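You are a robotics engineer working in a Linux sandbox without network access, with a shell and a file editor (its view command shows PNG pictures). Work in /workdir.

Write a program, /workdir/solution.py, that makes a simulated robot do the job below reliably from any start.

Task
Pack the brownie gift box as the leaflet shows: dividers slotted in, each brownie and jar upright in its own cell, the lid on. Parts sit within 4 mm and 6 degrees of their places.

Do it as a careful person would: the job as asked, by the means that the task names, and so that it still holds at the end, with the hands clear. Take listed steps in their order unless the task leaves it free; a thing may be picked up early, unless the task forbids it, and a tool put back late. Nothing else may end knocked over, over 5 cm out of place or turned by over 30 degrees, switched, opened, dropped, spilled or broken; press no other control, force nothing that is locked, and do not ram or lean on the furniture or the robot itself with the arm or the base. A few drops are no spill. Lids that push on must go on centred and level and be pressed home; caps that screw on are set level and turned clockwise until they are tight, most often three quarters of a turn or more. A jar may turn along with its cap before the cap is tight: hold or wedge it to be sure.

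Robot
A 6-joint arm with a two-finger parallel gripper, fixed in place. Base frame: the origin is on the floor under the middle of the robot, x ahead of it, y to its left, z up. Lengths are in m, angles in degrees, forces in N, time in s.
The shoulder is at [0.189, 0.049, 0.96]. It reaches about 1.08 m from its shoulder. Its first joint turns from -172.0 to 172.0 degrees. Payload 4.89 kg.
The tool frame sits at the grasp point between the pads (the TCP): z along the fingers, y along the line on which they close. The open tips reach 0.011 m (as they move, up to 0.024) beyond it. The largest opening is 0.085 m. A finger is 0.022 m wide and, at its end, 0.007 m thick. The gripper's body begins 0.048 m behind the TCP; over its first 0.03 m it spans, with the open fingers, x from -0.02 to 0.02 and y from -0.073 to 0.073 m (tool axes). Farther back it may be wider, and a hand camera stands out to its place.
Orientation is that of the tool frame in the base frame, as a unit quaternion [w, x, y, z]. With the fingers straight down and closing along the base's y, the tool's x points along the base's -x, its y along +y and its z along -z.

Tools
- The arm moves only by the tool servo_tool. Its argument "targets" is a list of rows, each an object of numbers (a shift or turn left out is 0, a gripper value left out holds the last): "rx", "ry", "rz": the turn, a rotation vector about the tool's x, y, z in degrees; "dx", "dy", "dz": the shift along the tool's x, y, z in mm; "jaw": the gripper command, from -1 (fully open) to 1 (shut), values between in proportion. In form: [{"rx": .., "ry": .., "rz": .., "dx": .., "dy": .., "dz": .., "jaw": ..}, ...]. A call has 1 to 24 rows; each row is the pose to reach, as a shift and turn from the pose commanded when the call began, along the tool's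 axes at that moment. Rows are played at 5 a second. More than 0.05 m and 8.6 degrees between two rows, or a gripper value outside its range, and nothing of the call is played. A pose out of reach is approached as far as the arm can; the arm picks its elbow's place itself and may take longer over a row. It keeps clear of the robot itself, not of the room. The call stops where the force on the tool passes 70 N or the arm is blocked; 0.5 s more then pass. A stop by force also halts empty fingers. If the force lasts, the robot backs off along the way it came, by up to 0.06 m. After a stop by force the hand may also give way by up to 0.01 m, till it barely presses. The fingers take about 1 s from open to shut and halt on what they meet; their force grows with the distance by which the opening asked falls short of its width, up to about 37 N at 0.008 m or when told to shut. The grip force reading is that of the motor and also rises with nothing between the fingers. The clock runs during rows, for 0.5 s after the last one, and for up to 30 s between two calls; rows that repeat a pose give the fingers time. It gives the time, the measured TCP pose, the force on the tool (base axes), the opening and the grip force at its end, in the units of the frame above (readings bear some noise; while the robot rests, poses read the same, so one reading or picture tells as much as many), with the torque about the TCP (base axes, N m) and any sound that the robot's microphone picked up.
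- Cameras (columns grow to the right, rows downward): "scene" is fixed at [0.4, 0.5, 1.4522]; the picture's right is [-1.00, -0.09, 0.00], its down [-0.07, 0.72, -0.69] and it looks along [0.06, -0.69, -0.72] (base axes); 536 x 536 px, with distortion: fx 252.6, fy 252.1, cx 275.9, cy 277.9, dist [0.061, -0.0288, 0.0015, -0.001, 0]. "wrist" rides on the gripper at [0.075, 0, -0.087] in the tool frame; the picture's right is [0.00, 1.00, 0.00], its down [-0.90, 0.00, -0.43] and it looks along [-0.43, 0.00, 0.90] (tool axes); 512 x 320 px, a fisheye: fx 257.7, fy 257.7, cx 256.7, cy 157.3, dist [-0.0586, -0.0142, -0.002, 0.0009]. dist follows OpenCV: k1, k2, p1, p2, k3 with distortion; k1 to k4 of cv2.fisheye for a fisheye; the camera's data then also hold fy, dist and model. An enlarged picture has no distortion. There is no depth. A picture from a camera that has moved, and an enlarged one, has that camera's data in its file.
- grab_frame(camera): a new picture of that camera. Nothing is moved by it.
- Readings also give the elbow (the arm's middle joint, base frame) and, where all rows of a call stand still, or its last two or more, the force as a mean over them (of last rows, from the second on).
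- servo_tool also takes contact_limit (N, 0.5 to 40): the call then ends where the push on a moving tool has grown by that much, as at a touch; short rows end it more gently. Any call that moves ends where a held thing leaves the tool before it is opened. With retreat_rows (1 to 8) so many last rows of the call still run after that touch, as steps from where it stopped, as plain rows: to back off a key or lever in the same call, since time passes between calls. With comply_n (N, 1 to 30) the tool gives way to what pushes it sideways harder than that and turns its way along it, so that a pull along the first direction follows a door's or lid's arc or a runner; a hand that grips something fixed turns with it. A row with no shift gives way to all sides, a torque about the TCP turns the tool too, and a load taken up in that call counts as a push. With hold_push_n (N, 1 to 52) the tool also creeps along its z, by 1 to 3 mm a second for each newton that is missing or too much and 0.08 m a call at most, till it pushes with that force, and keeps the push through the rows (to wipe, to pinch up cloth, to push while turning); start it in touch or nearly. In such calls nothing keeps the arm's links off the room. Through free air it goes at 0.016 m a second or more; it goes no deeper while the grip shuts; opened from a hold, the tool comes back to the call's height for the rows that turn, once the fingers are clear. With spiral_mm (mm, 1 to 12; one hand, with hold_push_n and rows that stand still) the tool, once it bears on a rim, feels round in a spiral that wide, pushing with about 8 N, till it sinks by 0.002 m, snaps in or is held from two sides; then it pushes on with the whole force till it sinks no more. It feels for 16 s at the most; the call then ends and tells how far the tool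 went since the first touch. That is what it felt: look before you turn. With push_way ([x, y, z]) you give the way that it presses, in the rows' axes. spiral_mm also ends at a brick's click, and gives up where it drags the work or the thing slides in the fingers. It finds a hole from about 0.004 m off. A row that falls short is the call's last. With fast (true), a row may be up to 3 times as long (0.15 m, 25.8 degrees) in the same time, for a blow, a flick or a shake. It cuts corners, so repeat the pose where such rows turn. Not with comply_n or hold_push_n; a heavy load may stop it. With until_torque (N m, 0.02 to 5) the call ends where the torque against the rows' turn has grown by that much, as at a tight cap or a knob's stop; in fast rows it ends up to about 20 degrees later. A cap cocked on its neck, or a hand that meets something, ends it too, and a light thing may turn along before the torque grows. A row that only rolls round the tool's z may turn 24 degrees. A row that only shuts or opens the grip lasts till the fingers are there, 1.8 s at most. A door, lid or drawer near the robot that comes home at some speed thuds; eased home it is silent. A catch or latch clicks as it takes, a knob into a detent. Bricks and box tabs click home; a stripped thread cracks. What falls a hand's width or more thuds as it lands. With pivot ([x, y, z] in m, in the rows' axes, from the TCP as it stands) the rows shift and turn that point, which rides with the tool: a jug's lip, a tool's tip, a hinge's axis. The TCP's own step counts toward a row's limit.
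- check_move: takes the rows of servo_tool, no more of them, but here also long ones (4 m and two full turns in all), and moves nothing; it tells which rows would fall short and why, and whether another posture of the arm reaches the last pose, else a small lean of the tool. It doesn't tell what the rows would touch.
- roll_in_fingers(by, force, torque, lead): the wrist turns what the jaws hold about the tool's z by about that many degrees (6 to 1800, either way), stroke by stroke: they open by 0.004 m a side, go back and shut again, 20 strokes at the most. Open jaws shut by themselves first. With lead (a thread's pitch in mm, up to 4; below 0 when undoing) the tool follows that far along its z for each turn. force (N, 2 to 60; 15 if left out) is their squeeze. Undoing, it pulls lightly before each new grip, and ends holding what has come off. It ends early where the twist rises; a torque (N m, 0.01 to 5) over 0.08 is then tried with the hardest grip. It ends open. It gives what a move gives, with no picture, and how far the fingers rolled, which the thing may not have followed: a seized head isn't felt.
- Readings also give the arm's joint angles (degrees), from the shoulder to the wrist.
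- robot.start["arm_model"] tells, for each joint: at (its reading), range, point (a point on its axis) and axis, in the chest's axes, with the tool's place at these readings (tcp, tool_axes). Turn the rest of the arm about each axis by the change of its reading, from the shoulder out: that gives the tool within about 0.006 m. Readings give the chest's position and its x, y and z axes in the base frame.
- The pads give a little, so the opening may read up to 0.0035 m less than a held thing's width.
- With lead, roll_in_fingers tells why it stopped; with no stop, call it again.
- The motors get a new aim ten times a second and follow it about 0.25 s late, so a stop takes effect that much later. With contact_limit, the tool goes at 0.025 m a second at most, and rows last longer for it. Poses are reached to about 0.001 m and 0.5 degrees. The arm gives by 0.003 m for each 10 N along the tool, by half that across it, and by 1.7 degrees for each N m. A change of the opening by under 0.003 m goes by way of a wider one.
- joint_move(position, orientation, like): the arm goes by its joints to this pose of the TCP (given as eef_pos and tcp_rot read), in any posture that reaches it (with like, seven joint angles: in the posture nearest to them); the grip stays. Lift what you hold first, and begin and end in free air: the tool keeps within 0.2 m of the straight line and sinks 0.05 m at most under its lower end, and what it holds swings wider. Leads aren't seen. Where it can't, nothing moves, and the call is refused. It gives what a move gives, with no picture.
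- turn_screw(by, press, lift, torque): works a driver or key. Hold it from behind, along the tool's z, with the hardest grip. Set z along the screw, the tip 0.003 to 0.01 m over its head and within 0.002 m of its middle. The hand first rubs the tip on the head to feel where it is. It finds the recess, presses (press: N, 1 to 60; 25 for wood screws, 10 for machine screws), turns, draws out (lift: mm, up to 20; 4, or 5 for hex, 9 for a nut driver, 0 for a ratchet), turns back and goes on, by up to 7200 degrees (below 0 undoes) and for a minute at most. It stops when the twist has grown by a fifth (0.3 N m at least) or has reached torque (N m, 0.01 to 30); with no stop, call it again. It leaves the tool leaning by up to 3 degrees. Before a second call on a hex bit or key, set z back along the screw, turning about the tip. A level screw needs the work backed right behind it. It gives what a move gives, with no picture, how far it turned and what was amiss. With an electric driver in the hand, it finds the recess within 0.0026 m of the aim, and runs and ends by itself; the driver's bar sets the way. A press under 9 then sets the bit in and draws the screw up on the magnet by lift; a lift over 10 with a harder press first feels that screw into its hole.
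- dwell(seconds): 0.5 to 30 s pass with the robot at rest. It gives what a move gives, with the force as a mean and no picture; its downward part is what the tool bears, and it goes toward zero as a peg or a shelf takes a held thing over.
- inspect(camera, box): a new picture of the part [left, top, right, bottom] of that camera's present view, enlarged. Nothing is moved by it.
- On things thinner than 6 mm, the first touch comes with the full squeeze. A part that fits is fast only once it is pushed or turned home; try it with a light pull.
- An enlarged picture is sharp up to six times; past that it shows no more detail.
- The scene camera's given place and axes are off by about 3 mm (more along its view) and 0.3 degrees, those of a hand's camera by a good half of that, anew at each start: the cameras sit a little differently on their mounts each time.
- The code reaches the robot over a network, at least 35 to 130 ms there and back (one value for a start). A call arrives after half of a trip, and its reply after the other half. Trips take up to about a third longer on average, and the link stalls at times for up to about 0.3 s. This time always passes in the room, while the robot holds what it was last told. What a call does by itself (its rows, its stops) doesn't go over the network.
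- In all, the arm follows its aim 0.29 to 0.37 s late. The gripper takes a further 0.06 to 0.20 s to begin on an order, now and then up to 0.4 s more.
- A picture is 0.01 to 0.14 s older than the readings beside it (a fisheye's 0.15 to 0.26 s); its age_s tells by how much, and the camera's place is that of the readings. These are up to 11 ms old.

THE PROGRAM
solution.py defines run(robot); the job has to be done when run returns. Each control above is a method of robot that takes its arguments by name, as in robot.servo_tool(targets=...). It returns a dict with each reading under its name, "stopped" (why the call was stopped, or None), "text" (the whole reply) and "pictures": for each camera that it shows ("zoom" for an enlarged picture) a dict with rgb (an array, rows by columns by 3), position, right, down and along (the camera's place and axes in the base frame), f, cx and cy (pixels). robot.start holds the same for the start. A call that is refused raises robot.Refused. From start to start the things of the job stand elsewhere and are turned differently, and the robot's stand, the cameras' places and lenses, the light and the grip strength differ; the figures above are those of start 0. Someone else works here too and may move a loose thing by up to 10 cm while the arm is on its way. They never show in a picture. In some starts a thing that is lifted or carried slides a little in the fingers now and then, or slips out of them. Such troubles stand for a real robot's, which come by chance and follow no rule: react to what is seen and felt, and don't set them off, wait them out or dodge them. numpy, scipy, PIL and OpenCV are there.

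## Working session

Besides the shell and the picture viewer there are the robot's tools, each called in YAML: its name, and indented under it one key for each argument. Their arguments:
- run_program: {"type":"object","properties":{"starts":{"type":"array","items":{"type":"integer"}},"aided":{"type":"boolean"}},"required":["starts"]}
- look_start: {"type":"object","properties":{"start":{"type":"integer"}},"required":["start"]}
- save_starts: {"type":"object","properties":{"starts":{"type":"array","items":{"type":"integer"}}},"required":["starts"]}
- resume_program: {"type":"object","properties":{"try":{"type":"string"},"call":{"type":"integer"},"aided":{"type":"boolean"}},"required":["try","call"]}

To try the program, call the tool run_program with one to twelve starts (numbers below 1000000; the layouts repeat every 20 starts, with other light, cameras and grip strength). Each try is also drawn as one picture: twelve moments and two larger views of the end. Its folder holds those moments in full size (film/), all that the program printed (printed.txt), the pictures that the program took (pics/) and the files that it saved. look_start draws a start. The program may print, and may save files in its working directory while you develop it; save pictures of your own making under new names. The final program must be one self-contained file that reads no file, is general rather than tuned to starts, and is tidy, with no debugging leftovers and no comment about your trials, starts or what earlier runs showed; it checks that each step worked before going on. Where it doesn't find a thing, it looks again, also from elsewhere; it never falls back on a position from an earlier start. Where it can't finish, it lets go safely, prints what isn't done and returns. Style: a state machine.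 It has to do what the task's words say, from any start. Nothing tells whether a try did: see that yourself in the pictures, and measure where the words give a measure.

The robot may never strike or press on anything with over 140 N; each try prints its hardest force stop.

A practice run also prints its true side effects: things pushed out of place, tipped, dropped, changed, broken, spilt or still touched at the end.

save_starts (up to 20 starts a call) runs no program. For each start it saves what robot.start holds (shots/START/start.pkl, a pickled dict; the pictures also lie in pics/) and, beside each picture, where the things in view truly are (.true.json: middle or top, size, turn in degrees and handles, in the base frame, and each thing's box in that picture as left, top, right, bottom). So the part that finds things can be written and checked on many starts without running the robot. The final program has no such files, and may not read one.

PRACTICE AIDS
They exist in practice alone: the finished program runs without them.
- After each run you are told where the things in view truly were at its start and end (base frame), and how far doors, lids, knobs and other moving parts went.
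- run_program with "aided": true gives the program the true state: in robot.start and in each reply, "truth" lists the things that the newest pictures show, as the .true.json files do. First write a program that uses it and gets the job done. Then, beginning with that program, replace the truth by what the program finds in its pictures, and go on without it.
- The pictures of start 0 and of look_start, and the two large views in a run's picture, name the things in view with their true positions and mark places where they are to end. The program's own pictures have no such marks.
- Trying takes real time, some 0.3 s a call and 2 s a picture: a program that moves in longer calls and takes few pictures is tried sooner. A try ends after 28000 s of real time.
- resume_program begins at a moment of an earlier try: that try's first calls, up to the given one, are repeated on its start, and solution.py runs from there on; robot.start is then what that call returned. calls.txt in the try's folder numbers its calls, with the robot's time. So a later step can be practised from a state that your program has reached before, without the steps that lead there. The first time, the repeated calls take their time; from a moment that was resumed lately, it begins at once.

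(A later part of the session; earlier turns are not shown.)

View /workdir/v/a.png

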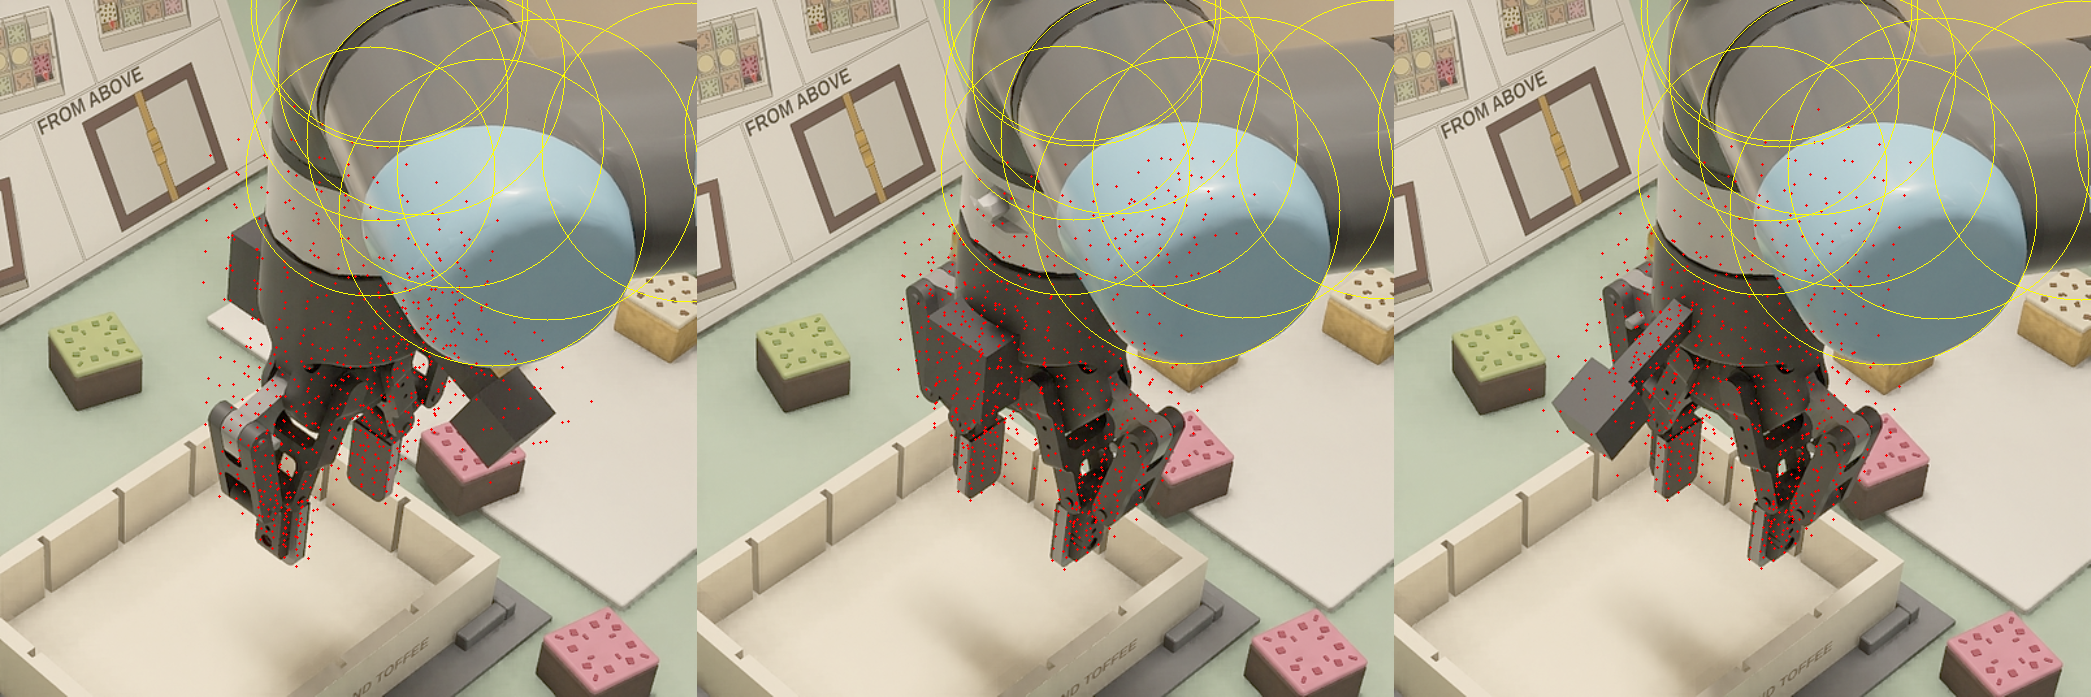

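```bash
cd /workdir; cat build.sh; cat src/05_dbg.py src/10_geom.py src/20_arm.py
```

```text
#!/bin/bash
# build.sh [main]: development build
cd /workdir; cat src/10_geom.py src/05_dbg.py $(ls src/[2-9]*.py) $1 > solution.py; cp solution.py t_core.py
class DBG:
    import pickle as _p
    n=0; ncall=0; tag=''; quiet=False
    @staticmethod
    def call(arm,batch,options):
        r=arm.reply; e=inv(batch[-1])@arm.tool
        sol=arm.kinematics.solve(arm.tool)
        dj=np.abs(sol[0]-r['joint angles']).max() if sol else -1
        DBG.log(f"    t{r['time']} n{len(batch)} {np.round(arm.tool[:3,3]*1000,1)} err{np.round((arm.tool[:3,3]-batch[-1][:3,3])*1000,1)} F{r.get('mean force',r['contact_force'])} T{r['ft_torque']} w{r['grip_width']*1000:.1f} g{r['finger_force']}",options or '',f'DJ{dj:.1f} {r["joint angles"]} {np.round(sol[0],1) if sol else 0}' if dj>2 or dj<0 else '',r['stopped'] or '',{k:v for k,v in r.items() if k not in DBG.known} or '')
    known=('mean force','stopped','text','time','eef_pos','tcp_rot','contact_force','ft_torque','grip_width','finger_force','joint angles','elbow',"joints allow a turn about the tool's z of",'chest position','chest axes','truth','pictures')
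    @staticmethod
    def view(arm,view,picture):
        DBG.n+=1
        d={k:v for k,v in picture.items() if k!='rgb'}
        with open('views.pkl','ab') as f: DBG._p.dump(dict(n=DBG.n,pic=d,correction=arm.correction,opening=arm.opening,tag=DBG.tag,time=arm.reply['time'],key=int(view.rgb.astype(int).sum()),truth=arm.reply.get('truth')),f)
        view.n=DBG.n
        DBG.log(f"    view {DBG.n} {DBG.tag}")
    @staticmethod
    def save(name,obj):
        with open(name+'.pkl','wb') as f: DBG._p.dump(obj,f)
    @staticmethod
    def log(*a):
        with open('log.txt','a') as f: print(*a,file=f)
import itertools

import cv2
import numpy as np
from scipy.ndimage import map_coordinates
from scipy.spatial.transform import Rotation

MM = 0.001


# ---------------------------------------------------------------- geometry
# A pose is a 4 x 4 matrix. Lengths are in metres and angles in degrees.

def pose(rot=np.eye(3), at=(0, 0, 0)):
    out = np.eye(4)
    out[:3, :3], out[:3, 3] = rot, at
    return out


def shift(x=0.0, y=0.0, z=0.0):
    return pose(at=(x, y, z))


def turn(x=0.0, y=0.0, z=0.0):
    return pose(Rotation.from_rotvec([x, y, z], degrees=True).as_matrix())


def inv(frame):
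    return pose(frame[:3, :3].T, -frame[:3, :3].T @ frame[:3, 3])


def apply(frame, points):
    return np.asarray(points, float) @ frame[:3, :3].T + frame[:3, 3]


def rotvec(frame):
    return Rotation.from_matrix(frame[:3, :3]).as_rotvec(degrees=True)


def unit(vectors):
    return vectors / (np.linalg.norm(vectors, axis=-1, keepdims=True) + 1e-12)


def wrap(angle, period=360.0):
    return (angle + period / 2) % period - period / 2


def heading(frame):
    return np.degrees(np.arctan2(frame[1, 0], frame[0, 0]))


def lean(frame):
    """Angle between a frame's z axis and the vertical."""
    return np.degrees(np.arccos(np.clip(frame[2, 2], -1, 1)))


def apart(a, b):
    return np.linalg.norm(a[:3, 3] - b[:3, 3])


def corners(half):
    return np.array(list(itertools.product((-1, 1), repeat=3))) * half


def swing_twist(frame):
    """Splits a frame's rotation into a lean (rotation vector) after a turn about z."""
    axis = np.cross([0, 0, 1], frame[:3, 2])
    swing = unit(axis) * lean(frame)
    return swing, heading(turn(*-swing) @ frame)


class Block:
    """An oriented box, used for obstacles and for things that hide others."""

    def __init__(self, frame, half):
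        self.frame, self.half = frame, np.asarray(half, float)

    @classmethod
    def between(cls, low, high, frame=np.eye(4)):
        low, high = np.asarray(low, float), np.asarray(high, float)
        return cls(frame @ shift(*(low + high) / 2), np.abs(high - low) / 2)

    def moved(self, frame):
        return Block(frame @ self.frame, self.half)

    def distance(self, points):
        over = np.abs(apply(inv(self.frame), points)) - self.half
        return np.linalg.norm(np.maximum(over, 0), axis=-1) + np.minimum(over.max(-1), 0)

    def hides(self, eye, points, margin=0.0):
        back = inv(self.frame)
        origin = apply(back, eye)
        way = apply(back, points) - origin
        way = np.where(np.abs(way) < 1e-9, 1e-9, way)
        a, b = (-self.half - margin - origin) / way, (self.half + margin - origin) / way
        near, far = np.minimum(a, b).max(-1), np.maximum(a, b).min(-1)
        return (near < far) & (near < 1) & (far > 0)

    def skin(self, step):
        """Points spread over the surface."""
        axes = [np.linspace(-h, h, max(2, int(np.ceil(2 * h / step)) + 1)) for h in self.half]
        grid = np.stack(np.meshgrid(*axes), -1).reshape(-1, 3)
        return apply(self.frame, grid[(np.abs(grid) > self.half - 1e-9).any(1)])


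# ---------------------------------------------------------------- hand and arm

FULL_OPENING = 85 * MM
FINGERS_DOWN = turn(y=180)
CAMERA_MOUNT = pose(Rotation.from_euler("ZXZ", [-90, 25.5, 180], degrees=True).as_matrix(),
                    (0.075, 0, -0.087))


def tip_reach(opening):
    """How far the finger tips stand beyond the TCP; they swing on a parallel linkage."""
    link = 57.5 * MM
    return np.sqrt(link ** 2 - (opening / 2 - 5.7 * MM) ** 2) - 33 * MM


def hand_blocks(opening):
    """The gripper at this opening as boxes in the tool frame; the two pads come first."""
    w, tip = opening / 2 / MM, tip_reach(opening) / MM
    finger = [((-11, w, tip - 38), (11, w + 7.5, tip)),
              ((-8, w + 7, tip - 38), (8, w + 14, tip - 17)),
              ((-14, w + 1, tip - 58), (14, w + 22, tip - 34)),
              ((-14, w + 12, -62), (14, w + 33, tip - 43)),
              ((-20, 6, -92), (20, w + 16, tip - 40)),
              ((-14, 24, -96), (14, 69, -58))]
    parts = [(np.multiply(low, (1, side, 1)), np.multiply(high, (1, side, 1)))
             for low, high in finger for side in (1, -1)]
    parts.append(((-32, -43, -142), (32, 43, -64)))
    return [Block.between(np.multiply(low, MM), np.multiply(high, MM)) for low, high in parts]


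def hand_skin(opening):
    """Points on everything that rides on the flange, in the tool frame."""
    extras = [Block.between((-0.017, -0.017, -0.036), (0.017, 0.017, 0), CAMERA_MOUNT),
              Block.between((0.03, -0.008, -0.135), (0.085, 0.008, -0.105)),
              Block.between((-0.062, -0.024, -0.155), (-0.03, 0.024, -0.09))]
    blocks = hand_blocks(opening)
    return np.vstack([b.skin(0.008) for b in blocks[:2]] + [b.skin(0.018) for b in blocks[2:] + extras])


class Kinematics:
    """Closed-form model of the arm in its elbow-up, wrist-down posture."""

    def __init__(self, start):
        model = start["arm_model"]
        point, axis = np.array(model["point"]), np.array(model["axis"])
        self.foot = np.array(start["chest position"]) + point[0]
        across = axis[1]

        def span(a, b):
            return np.linalg.norm(np.cross(point[b] - point[a], across))

        self.upper, self.fore = span(1, 3), span(3, 4)
        self.sideways = (point[5] - point[0]) @ across
        self.outward = abs((point[6] - point[5]) @ axis[5])
        self.to_tcp = (np.array(model["tcp"]) - point[5]) @ axis[6]
        self.range = np.array(model["range"])

    def solve(self, tool):
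        """Returns the joint angles and the arm as spheres, or None out of reach."""
        up, along = np.array([0.0, 0, 1]), tool[:3, 2]
        wrist = tool[:3, 3] - along * self.to_tcp - self.foot
        radius = np.hypot(*wrist[:2])
        if radius < self.sideways + 0.03:
            return None
        pan = np.arctan2(wrist[1], wrist[0]) - np.arcsin(self.sideways / radius)
        out = np.array([np.cos(pan), np.sin(pan), 0])
        across = np.cross(up, out)
        neck = unit(np.cross(along, across))
        knuckle = wrist - neck * self.outward
        r, h = knuckle @ out, knuckle[2]
        reach = np.hypot(r, h)
        bend = (reach ** 2 - self.upper ** 2 - self.fore ** 2) / (2 * self.upper * self.fore)
        if abs(bend) > 1:
            return None
        bend = np.arccos(bend)
        lift = np.arctan2(r, h) - np.arctan2(self.fore * np.sin(bend),
                                             self.upper + self.fore * np.cos(bend))
        elbow = self.upper * (out * np.sin(lift) + up * np.cos(lift))
        pitch = lift + bend - np.arctan2(-neck[2], neck @ out)
        swing = np.arccos(along @ across)
        roll = np.arctan2(-tool[:3, 1] @ -neck, -tool[:3, 0] @ neck)
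        angles = np.degrees([pan, lift, 0, bend, pitch, swing, roll])
        inner = knuckle - across * self.sideways
        links = [(across * 0.138, elbow + across * 0.138, 0.062),
                 (elbow + across * 0.15, elbow, 0.068),
                 (elbow, inner, 0.048),
                 (inner - across * 0.016, knuckle, 0.05),
                 (knuckle - neck * 0.018, wrist, 0.05),
                 (wrist - along * 0.018, wrist + along * 0.09, 0.048)]
        steps = np.linspace(0, 1, 7)[:, None]
        centres = np.vstack([a + steps * (b - a) for a, b, _ in links]) + self.foot
        return angles, centres, np.repeat([radius for _, _, radius in links], len(steps))

    def slack(self, angles):
        """Degrees left to the nearest joint limit."""
        room = np.minimum(angles - self.range[:, 0], self.range[:, 1] - angles)
        return room[self.range[:, 1] > self.range[:, 0]].min()
```

```bash
cd /workdir; cat src/30_view.py src/40_fit.py
```

```text
# ---------------------------------------------------------------- pictures

def logs(colours):
    return np.log(np.maximum(colours, 0) + 8)


class View:
    """One picture with its camera model."""

    def __init__(self, picture, correction=np.eye(4), opening=None):
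        self.rgb = np.asarray(picture["rgb"])
        self.colour = self.rgb.astype(np.float32)
        axes = np.array([picture["right"], picture["down"], picture["along"]], float).T
        self.given = pose(Rotation.from_matrix(axes).as_matrix(), picture["position"])
        self.camera = self.given @ correction
        self.tool = self.given @ inv(CAMERA_MOUNT)
        self.focal = np.array([picture["f"], picture.get("fy", picture["f"])], float)
        self.centre = np.array([picture["cx"], picture["cy"]], float)
        self.lens, self.dist = picture.get("model"), picture.get("dist")
        self.size = np.array(self.rgb.shape[1::-1])
        self.hand = [] if opening is None else [b.moved(self.tool) for b in hand_blocks(opening)]

    @property
    def eye(self):
        return self.camera[:3, 3]

    def project(self, points):
        return self.project_local(apply(inv(self.camera), points))

    def project_local(self, local):
        flat = local[..., :2] / np.maximum(local[..., 2:], 1e-4)
        r2 = (flat ** 2).sum(-1, keepdims=True)
        if self.lens == "fisheye":
            r = np.sqrt(r2) + 1e-9
            angle = np.arctan(r)
            bent = angle * np.polyval([*self.dist[::-1], 1], angle ** 2)
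            flat = np.where(angle < 1.08, flat / r * bent, 9.0)
        elif self.lens:
            k1, k2, p1, p2, k3 = self.dist
            x, y = flat[..., :1], flat[..., 1:]
            skew = np.concatenate([2 * p1 * x * y + p2 * (r2 + 2 * x * x),
                                   2 * p2 * x * y + p1 * (r2 + 2 * y * y)], -1)
            flat = np.where(r2 < 2.5, flat * np.polyval([k3, k2, k1, 1], r2) + skew, 9.0)
        return flat * self.focal + self.centre

    def inside(self, pixels, border=2):
        return ((pixels > border) & (pixels < self.size - 1 - border)).all(-1)

    def sees(self, points, blocks=(), margin=1 * MM):
        seen = self.inside(self.project(points))
        for block in self.hand:
            seen &= ~block.hides(self.eye, points, margin)
        for block in blocks:
            seen &= ~block.hides(self.eye, points)
        return seen

    def sample(self, pixels):
        """Colours at these pixels."""
        grid = np.clip(pixels, -9, 9999).astype(np.float32).reshape(-1, pixels.shape[-2], 2)
        found = cv2.remap(self.colour, grid, None, cv2.INTER_CUBIC, borderMode=cv2.BORDER_REPLICATE)
        return found.reshape(*pixels.shape[:-1], 3)

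    def free_mask(self):
        """The pixels that the hand does not cover."""
        mask = np.ones(self.rgb.shape[:2], np.uint8)
        for block in self.hand:
            local = apply(inv(self.camera), Block(block.frame, block.half + MM).skin(0.01))
            local = local[local[:, 2] > 0.5 * np.linalg.norm(local, axis=1)]
            if len(local) > 2:
                hull = cv2.convexHull(self.project_local(local).astype(np.int32))
                cv2.fillConvexPoly(mask, hull, 0)
        return mask

    def flatten(self, chart):
        """Log colours on a chart's plane, and where they are valid."""
        pixels = self.project(chart.points)
        grid = np.clip(pixels, -9, 9999).astype(np.float32)
        valid = cv2.remap(self.free_mask(), grid, None, cv2.INTER_NEAREST) > 0
        return logs(self.sample(pixels)), valid & self.inside(pixels)


class Chart:
    """A grid on the z = 0 plane of a frame; rows run along x and columns along y."""

    def __init__(self, frame, x_span, y_span, step):
        self.frame, self.step, self.origin = frame, step, np.array([x_span[0], y_span[0]])
        x, y = np.meshgrid(np.arange(*x_span, step), np.arange(*y_span, step), indexing="ij")
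        self.local = np.stack([x, y, 0 * x], -1)
        self.points = apply(frame, self.local)

    def place(self, row, column, yaw=0.0):
        return self.frame @ shift(*(self.origin + self.step * np.array([row, column]))) @ turn(z=yaw)


def line_kernel(lines, yaw, step):
    """A filter that averages along weighted segments (a, b, weight), turned by yaw."""
    radius = int(max(np.hypot(*end) for a, b, _ in lines for end in (a, b)) / step) + 2
    kernel = np.zeros((2 * radius + 1, 2 * radius + 1), np.float32)
    for a, b, weight in lines:
        spots = np.linspace(a, b, 200) @ turn(z=yaw)[:2, :2].T / step + radius
        base = np.floor(spots).astype(int)
        for offset in itertools.product((0, 1), repeat=2):
            share = np.prod(1 - np.abs(spots - base - offset), axis=1)
            np.add.at(kernel, tuple((base + offset).T), share * weight / len(spots))
    return kernel


def ridge_map(image, valid, yaw, width, cap):
    """How much brighter each pixel is than both its neighbours, `width` pixels off along yaw."""
    dx, dy = width * np.cos(np.radians(yaw)), width * np.sin(np.radians(yaw))
    total = np.zeros_like(image)
    masked = np.where(valid, image, np.nan).astype(np.float32)
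    for sign in (1, -1):
        move = np.float32([[1, 0, sign * dy], [0, 1, sign * dx]])
        other = cv2.warpAffine(masked, move, image.shape[::-1], borderValue=np.nan)
        total += np.nan_to_num(np.clip((masked - other) / cap, -1, 1))
    return total / 2


def rectangle_scores(image, valid, chart, half, width, cap, yaws):
    """Match of a bright rectangular band (centre line at `half`) for each yaw and place."""
    a, b = half
    scores = []
    for yaw in yaws:
        total = 0
        for normal, lines in ((0, [((s * a, -b), (s * a, b), 0.25) for s in (1, -1)]),
                              (90, [((-a, s * b), (a, s * b), 0.25) for s in (1, -1)])):
            ridge = ridge_map(image, valid, yaw + normal, width / chart.step, cap)
            total = total + cv2.filter2D(ridge, -1, line_kernel(lines, yaw, chart.step),
                                         borderType=cv2.BORDER_CONSTANT)
        scores.append(total)
    return np.array(scores)


def peaks(scores, chart, yaws, spacing, count):
    """The best places in a stack of score maps, as (score, pose)."""
    best, found = scores.max(0), []
    for _ in range(count):
        row, column = np.unravel_index(best.argmax(), best.shape)
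        found.append((float(best[row, column]),
                      chart.place(row, column, yaws[scores[:, row, column].argmax()])))
        cv2.circle(best, (int(column), int(row)), int(spacing / chart.step), -9.0, -1)
    return found


# ---------------------------------------------------------------- fitting edges

class Outline:
    """Sample points on the edges of a model, in the model's frame."""

    def __init__(self):
        self.points, self.along, self.out, self.faces = (np.zeros((0, 3)) for _ in range(4))
        self.sign, self.tag = np.zeros(0), np.zeros(0, "U12")

    def line(self, a, b, count, out, sign=0, tag="", face=(0, 0, 0)):
        """Adds an edge. With sign 1 the picture darkens toward `out`, with -1 it brightens;
        the edge counts only while a face with the normal `face` is turned to the camera."""
        a, b = np.asarray(a, float), np.asarray(b, float)
        spots = a + (np.arange(count)[:, None] + 0.5) / count * (b - a)
        self.points = np.vstack([self.points, spots])
        self.along = np.vstack([self.along, np.tile(unit(b - a), (count, 1))])
        self.out = np.vstack([self.out, np.tile(out, (count, 1))])
        self.faces = np.vstack([self.faces, np.tile(face, (count, 1))])
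        self.sign = np.append(self.sign, [sign] * count)
        self.tag = np.append(self.tag, [tag] * count)
        return self


class Matches:
    """Where the edges of an outline at a given pose are found in one view."""

    def __init__(self, view, outline, frame, reach, blocks):
        points = apply(frame, outline.points)
        rot = frame[:3, :3].T
        facing = (outline.faces @ rot * unit(view.eye - points)).sum(1)
        seen = view.sees(points, blocks) & ((facing > 0.12) | ~outline.faces.any(1))
        index = np.flatnonzero(seen)
        self.view, self.outline, self.seen = view, outline, index
        points = points[index]
        pixels = view.project(points)
        tangent = unit(view.project(points + MM * outline.along[index] @ rot) - pixels)
        normal = tangent[:, ::-1] * [1, -1]
        outward = ((view.project(points + MM * outline.out[index] @ rot) - pixels) * normal).sum(1)
        normal *= np.where(outward < 0, -1, 1)[:, None]
        scale = view.focal[0] / apply(inv(view.camera), points)[:, 2]
        found = np.zeros(len(index), bool)
        offset = np.zeros(len(index))
        if len(index):
            found, offset = self.search(pixels, tangent, normal, np.maximum(reach * scale, 2.0),
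                                        outline.sign[index])
        self.index, self.points = index[found], outline.points[index[found]]
        self.normal, self.scale = normal[found], scale[found]
        self.pixels = (pixels + offset[:, None] * normal)[found]

    def search(self, pixels, tangent, normal, reach, sign):
        steps = np.arange(-reach.max() - 1.5, reach.max() + 1.6, 0.5)
        lines = pixels[:, None] + steps[:, None] * normal[:, None]
        profile = sum(self.view.sample(lines + k * tangent[:, None]) for k in (-1.5, 0, 1.5)) / 3
        change = profile[:, :-4] + profile[:, 1:-3] - profile[:, 3:-1] - profile[:, 4:]
        steps = steps[2:-2]
        strength = np.sqrt((change ** 2).mean(-1)) / 2
        strength *= sign[:, None] * change.mean(-1) >= 0
        crest = (strength[:, 1:-1] >= strength[:, :-2]) & (strength[:, 1:-1] > strength[:, 2:])
        nearness = np.abs(steps[1:-1]) / reach[:, None]
        merit = np.sqrt(strength[:, 1:-1]) * crest * (nearness <= 1) * (1 - 0.5 * nearness ** 2)
        rows, best = np.arange(len(pixels)), merit.argmax(1) + 1
        left, mid, right = (strength[rows, best + k] for k in (-1, 0, 1))
        fine = 0.5 * (left - right) / np.minimum(left - 2 * mid + right, -1e-6)
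        return (merit.max(1) > 0) & (mid > 4), steps[best] + 0.5 * np.clip(fine, -1, 1)

    def misses(self, frame, correction=None):
        """Signed distances, in metres, from the model's edges to the found ones."""
        camera = self.view.camera if correction is None else self.view.given @ correction
        pixels = self.view.project_local(apply(inv(camera) @ frame, self.points))
        return ((self.pixels - pixels) * self.normal).sum(1) / self.scale


def nudge(change):
    return shift(*change[:3] * MM) @ turn(*change[3:6])


class Fit:
    """The pose at which an outline best matches some views.

    `spread` is how far the pose may be from `start`: x, y, z in mm and turns in degrees.
    `reaches` are the search widths of the successive rounds, in mm. With `calibrate`, the
    hand camera's place on its mount is solved for as well.
    """

    def __init__(self, views, outline, start, spread, reaches, blocks=(), calibrate=False):
        spread = np.array([*spread, *([2, 2, 2, 0.3, 0.3, 0.3] if calibrate else [])], float)
        state = np.zeros(len(spread))

        def misses(trial):
            correction = nudge(trial[6:] * spread[6:]) if calibrate else None
            frame = start @ nudge(trial[:6] * spread[:6])
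            return np.concatenate([m.misses(frame, correction) for m in self.matches]) / MM

        self.pose = start
        for reach in reaches:
            own = outline(self.pose) if callable(outline) else outline
            self.matches = [Matches(view, own, self.pose, reach * MM, blocks) for view in views]
            for _ in range(4):
                miss = misses(state)
                slope = np.array([misses(state + 1e-3 * e) - miss for e in np.eye(len(state))]).T * 1e3
                width = 0.3 * reach
                weight = 1 / (1 + (miss / width) ** 2) ** 2 / (3 * width) ** 2
                normal = slope.T * weight @ slope + np.eye(len(state))
                state -= np.linalg.solve(normal, slope.T * weight @ miss + state)
            self.pose = start @ nudge(state[:6] * spread[:6])
            if calibrate:
                self.correction = nudge(state[6:] * spread[6:])
                for view in views:
                    view.camera = view.given @ self.correction

    def support(self, tolerance, *tags):
        """The share of the visible edge points (with these tags) that lie on a found edge."""
        hits = seen = 0
        for match in self.matches:
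            wanted = np.isin(match.outline.tag, tags) | (not tags)
            hits += (wanted[match.index] & (np.abs(match.misses(self.pose)) < tolerance * MM)).sum()
            seen += wanted[match.seen].sum()
        return hits / max(seen, 4)
```

```bash
cd /workdir; cat src/50_motion.py src/60_parts.py main_survey.py truth.py dev.py; ls runs
```

```text
# ---------------------------------------------------------------- motion

class Arm:
    """Moves the tool to poses in the base frame and takes the hand camera's pictures."""

    def __init__(self, robot):
        self.robot, self.reply = robot, robot.start
        self.kinematics = Kinematics(robot.start)
        self.correction = np.eye(4)
        self.lens = View(robot.start["pictures"]["wrist"])
        self.offsets = [self.lens.tool[:3, 3] - robot.start["eef_pos"]]
        self.aim, self.landings = self.tool, 1
        self.jaw = self.opening

    @property
    def tool(self):
        """The measured pose, in the same terms as the hand camera's pose."""
        w, x, y, z = self.reply["tcp_rot"]
        return pose(Rotation.from_quat([x, y, z, w]).as_matrix(),
                    self.reply["eef_pos"] + np.mean(self.offsets, 0))

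    @property
    def opening(self):
        return self.reply["grip_width"]

    @property
    def force(self):
        return np.array(self.reply["contact_force"])

    def line(self, start, goal, step=45 * MM):
        """Poses from start to goal that turn the way the wrist's roll joint allows."""
        (swing_a, yaw_a), (swing_b, yaw_b) = (swing_twist(t @ FINGERS_DOWN) for t in (start, goal))
        change = wrap(yaw_b - yaw_a)
        a, b = self.kinematics.solve(start), self.kinematics.solve(goal)
        if a is not None and b is not None:
            by_joints = (b[0][0] - b[0][6]) - (a[0][0] - a[0][6])
            change += 360 * np.round((by_joints - change) / 360)
        angle = np.hypot(change, np.linalg.norm(swing_b - swing_a))
        rows = max(apart(start, goal) / step, angle / 7.5)
        shares = np.linspace(0, 1, max(int(np.ceil(rows)), 1) + 1)[1:]
        if rows > 1:
            shares = np.concatenate([[0.3 * shares[0]], shares[:-1], [1 - 0.3 * shares[0], 1]])
        return [shift(*start[:3, 3] + s * (goal[:3, 3] - start[:3, 3]))
                @ turn(*swing_a + s * (swing_b - swing_a)) @ turn(z=yaw_a + s * change) @ FINGERS_DOWN
                for s in shares]

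    def follow(self, poses, opening=None, **options):
        """Plays the poses as rows; tells whether it got to the end without a stop."""
        if opening is not None:
            self.jaw = opening
        jaw = float(np.clip(1 - 2 * self.jaw / FULL_OPENING, -1, 1))
        for first in range(0, len(poses), 24):
            batch, back = poses[first:first + 24], inv(self.aim)
            rows = [dict(zip(("dx", "dy", "dz", "rx", "ry", "rz", "jaw"),
                             map(float, [*step[:3, 3] / MM, *rotvec(step), jaw])))
                    for step in (back @ target for target in batch)]
            self.reply = self.robot.servo_tool(targets=rows, **options)
            DBG.call(self, batch, options)  # DBG
            if self.reply["stopped"]:
                self.aim, self.landings = self.tool, 1
                return False
            self.note_landing(batch[-1], at_rest=len(batch) > 1 and np.allclose(batch[-1], batch[-2]))
        return True

    def note_landing(self, target, at_rest):
        """Each landing scatters a little; their mean tells where the arm really aims."""
        travel = apart(self.aim, target)
        self.aim = target.copy()
        if travel > 0.1:
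            self.landings = min(self.landings, 1)
        if at_rest and travel > 0.5 * MM and np.linalg.norm(self.force) < 2.5:
            self.landings += 1
            self.aim[:3, 3] += (self.tool[:3, 3] - target[:3, 3]) / self.landings

    def move(self, *goals, step=45 * MM, rest=2, **options):
        poses = [self.aim]
        for goal in goals:
            poses += self.line(poses[-1], goal, step)
        return self.follow(poses[1:] + [poses[-1]] * rest, **options)

    def grip(self, opening):
        return self.follow([self.aim] * 3, opening=opening)

    def look(self, points=None):
        """A hand camera picture: the whole view, or enlarged to hold these points."""
        if points is None:
            picture = self.robot.grab_frame(camera="wrist")["pictures"]["wrist"]
        else:
            local = apply(inv(self.tool @ CAMERA_MOUNT @ self.correction), points)
            flat = np.clip(local[:, :2] / np.maximum(local[:, 2:], 0.01), [-1.1, -0.7], [1.1, 0.7])
            low, high = flat.min(0) - 0.02, flat.max(0) + 0.02
            middle, half = (low + high) / 2, max((high - low).max() / 2, 0.11)
            rim = middle + half * np.array([[-1, -1], [-1, 1], [1, -1], [1, 1]])
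            pixels = self.lens.project_local(np.column_stack([rim, np.ones(4)]))
            box = [pixels[:2, 0].max(), pixels[::2, 1].max(), pixels[2:, 0].min(), pixels[1::2, 1].min()]
            box = np.clip(box, 0, np.tile(self.lens.size, 2))
            picture = self.robot.inspect(camera="wrist", box=box.tolist())["pictures"]["zoom"]
        view = View(picture, self.correction, self.opening)
        DBG.view(self, view, picture)  # DBG
        self.offsets.append(view.tool[:3, 3] - self.reply["eef_pos"])
        return view


# ---------------------------------------------------------------- the parts
# The box frame lies in the middle of the rim: x across the box, away from the robot, y along it.

TABLE_HEIGHT = 0.74
RIM_HEIGHT = 48 * MM
BOX_HALF = np.array([82.5, 107.5]) * MM
BOX_INNER = np.array([73.5, 98.5]) * MM
BOX_DEPTH = 38 * MM
PITCH = 50 * MM
SLOT_WIDTH, SLOT_DEPTH = 4 * MM, 5.5 * MM


def box_outline(slots):
    outline = Outline()
    for axis, side in itertools.product((0, 1), (1, -1)):
        out, along = np.eye(3)[axis] * side, np.eye(3)[1 - axis]
        outer, inner, length = BOX_HALF[axis], BOX_INNER[axis], BOX_HALF[1 - axis] - 6 * MM
        outline.line(out * outer - along * length, out * outer + along * length, 24, out, 1, "rim")
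        cells = 4 - axis
        for middle in (np.arange(cells) - (cells - 1) / 2) * PITCH:
            outline.line(out * inner + along * (middle - 18 * MM), out * inner + along * (middle + 18 * MM),
                         5, -out, 1, "rim", face=-out)
        for middle in (np.arange(cells - 1) - (cells - 2) / 2) * PITCH * slots:
            for wall in (1, -1) * slots:
                at = along * (middle + wall * SLOT_WIDTH / 2)
                outline.line(at + out * (inner + MM), at + out * (inner + SLOT_DEPTH - MM), 3,
                             -along * wall, 1, "slot")
    return outline

def eye_pose(frame, eye, yaw, pitch):
    """Tool pose with the camera at eye (in frame), looking pitch degrees forward of straight down."""
    t = frame @ shift(*eye) @ turn(z=yaw) @ FINGERS_DOWN @ turn(y=25.5 - pitch)
    return t @ shift(*-CAMERA_MOUNT[:3, 3])
def run(robot):
    arm=Arm(robot); d=robot.start
    ch=Chart(shift(z=.788),(-.3,1.0),(-.9,.9),.004); yaws=np.arange(-90,90,3.)
    S=0
    for c,o in (('scene',None),('wrist',.085)):
        v=View(d['pictures'][c],opening=o); im,ok=v.flatten(ch)
        S=S+np.maximum(0,rectangle_scores(im.mean(2),ok,ch,(.078,.103),.009,.15,yaws))
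    box=peaks(S,ch,yaws,.03,1)[0][1]
    DBG.tag='box'
    arm.move(eye_pose(box,(0,0,.26),0,0))
    rim=lambda m:apply(box,corners([.0825+m,.1075+m,0]))
    v=arm.look(rim(.03))
    ch=Chart(box,(-.15,.15),(-.17,.17),.002); yaws=np.arange(-9,9.1,1.5); im,ok=v.flatten(ch)
    sc,box=peaks(rectangle_scores(im.mean(2),ok,ch,(.078,.103),.009,.15,yaws),ch,yaws,.03,1)[0]
    f=Fit([v],box_outline(False),box,(5,5,5,.1,.1,2),(4,3,1.5)); box=f.pose
    print('first',sc,f.support(.6),box[:3,3],heading(box))
    V=[v]
    for yaw,pitch in ((90,25.5),(-90,25.5),(0,35),(0,-5)):
        back=.21*np.tan(np.radians(pitch-8))
        arm.move(eye_pose(box@turn(z=yaw),(-back,0,.21),0,pitch))
        V.append(arm.look(rim(.006)))
    f=Fit(V,box_outline(False),box,(5,5,5,.5,.5,2),(4,3,2),calibrate=True)
    f=Fit(V,box_outline(True),f.pose,(5,5,5,.5,.5,2),(1.5,1,.7,.7),calibrate=True); box=f.pose
    arm.correction=f.correction
    print('CAL',f.support(.3,'rim'),f.support(.3,'slot'),np.round(box[:3,3]*1000,2),np.round(rotvec(box),3),np.round(f.correction[:3,3]*1000,2),np.round(rotvec(f.correction),3),np.round(np.mean(arm.offsets,0)*1000,2))
    DBG.save('box',(box,f.correction))
    table=box@shift(z=-RIM_HEIGHT)
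    DBG.tag='survey'
    for x,y in ((-.08,-.22),(.14,-.22),(.14,.03),(-.08,.03),(-.02,.28),(.22,.32)):
        arm.move(eye_pose(table,(x,y,.34),0,8))
        arm.look(apply(table@shift(x,y),corners([.23,.23,0])))
        if y<0: arm.look()
    DBG.tag='leaflet'
    arm.move(eye_pose(table,(.1,-.08,.36),0,50))
    arm.look(apply(table@shift(.36,-.08,.13),corners([.1,.26,.1])))
    if HAND:
      for yaw in (0,90,-90):
        arm.move(table@shift(-.05,0,.15)@turn(z=yaw)@FINGERS_DOWN,opening=.05)
        sv=View(d['pictures']['scene']); u=sv.project(apply(arm.tool,[0,0,-.08])); 
        robot.inspect(camera='scene',box=[u[0]-90,u[1]-90,u[0]+90,u[1]+90]); print('hand',arm.tool.tolist())
HAND=False
import json,numpy as np
BOX={0:(.56,-.04,0),1:(.71,-.14,0),2:(.61,-.09,0),3:(.2974,-.425,-45),4:(.66,-.04,0),5:(.56,-.14,0),6:(.66,-.19,0),7:(.51,-.09,0),8:(.66,-.14,0),9:(.66,-.09,0),10:(.56,-.04,0),11:(.61,-.19,0),12:(.51,-.04,0),13:(.61,-.09,0),14:(.56,-.14,0),15:(.66,-.09,0),16:(.66,-.14,0),17:(.61,-.04,0),18:(.66,-.04,0),19:(.61,-.14,0)}
def things(s):
    T={}
    for c in ('scene','wrist'):
        for t in json.load(open(f'/workdir/shots/{s%20}/pics/000_{c}.true.json'))['things']: T[(t['name'],tuple(t['centre']))]=t
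    return list(T.values())
import numpy as np, cv2, json, pickle, glob
from PIL import Image
def load(path):
    p=json.load(open(path[:-4]+'.json'))
    for k in ('position','right','down','along'): p[k]=np.array(p[k])
    p['rgb']=np.array(Image.open(path).convert('RGB'))
    return p
def proj(p,X):
    X=np.asarray(X,float)
    R=np.array([p['right'],p['down'],p['along']])
    c=(X-p['position'])@R.T
    m=p.get('model')
    f=p['f'];fy=p.get('fy',f)
    if m=='fisheye':
        r=np.hypot(c[...,0],c[...,1])+1e-12;th=np.arctan2(r,c[...,2]);k=p['dist']
        td=th*(1+k[0]*th**2+k[1]*th**4+k[2]*th**6+k[3]*th**8)
        x,y=c[...,0]/r*td,c[...,1]/r*td
        x=np.where(th<1.15,x,99)
    else:
        z=np.maximum(c[...,2],1e-6)
        x,y=c[...,0]/z,c[...,1]/z
        if m=='radial':
            k1,k2,p1,p2,k3=p['dist'];r2=x*x+y*y;g=1+k1*r2+k2*r2**2+k3*r2**3
            x,y=np.where(r2<2.5,x*g+2*p1*x*y+p2*(r2+2*x*x),99),y*g+p1*(r2+2*y*y)+2*p2*x*y
    return np.stack([f*x+p['cx'],fy*y+p['cy']],-1)
def ortho(p,z,x0,x1,y0,y1,res):
    xs=np.arange(x1,x0,-res);ys=np.arange(y1,y0,-res)
    X,Y=np.meshgrid(xs,ys,indexing='ij')
    uv=proj(p,np.stack([X,Y,np.full_like(X,z)],-1)).astype(np.float32)
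    return cv2.remap(p['rgb'],uv[...,0],uv[...,1],cv2.INTER_LINEAR)
002_start6
003_start12
004_start12
005_start12
006_start19
006_start3
```

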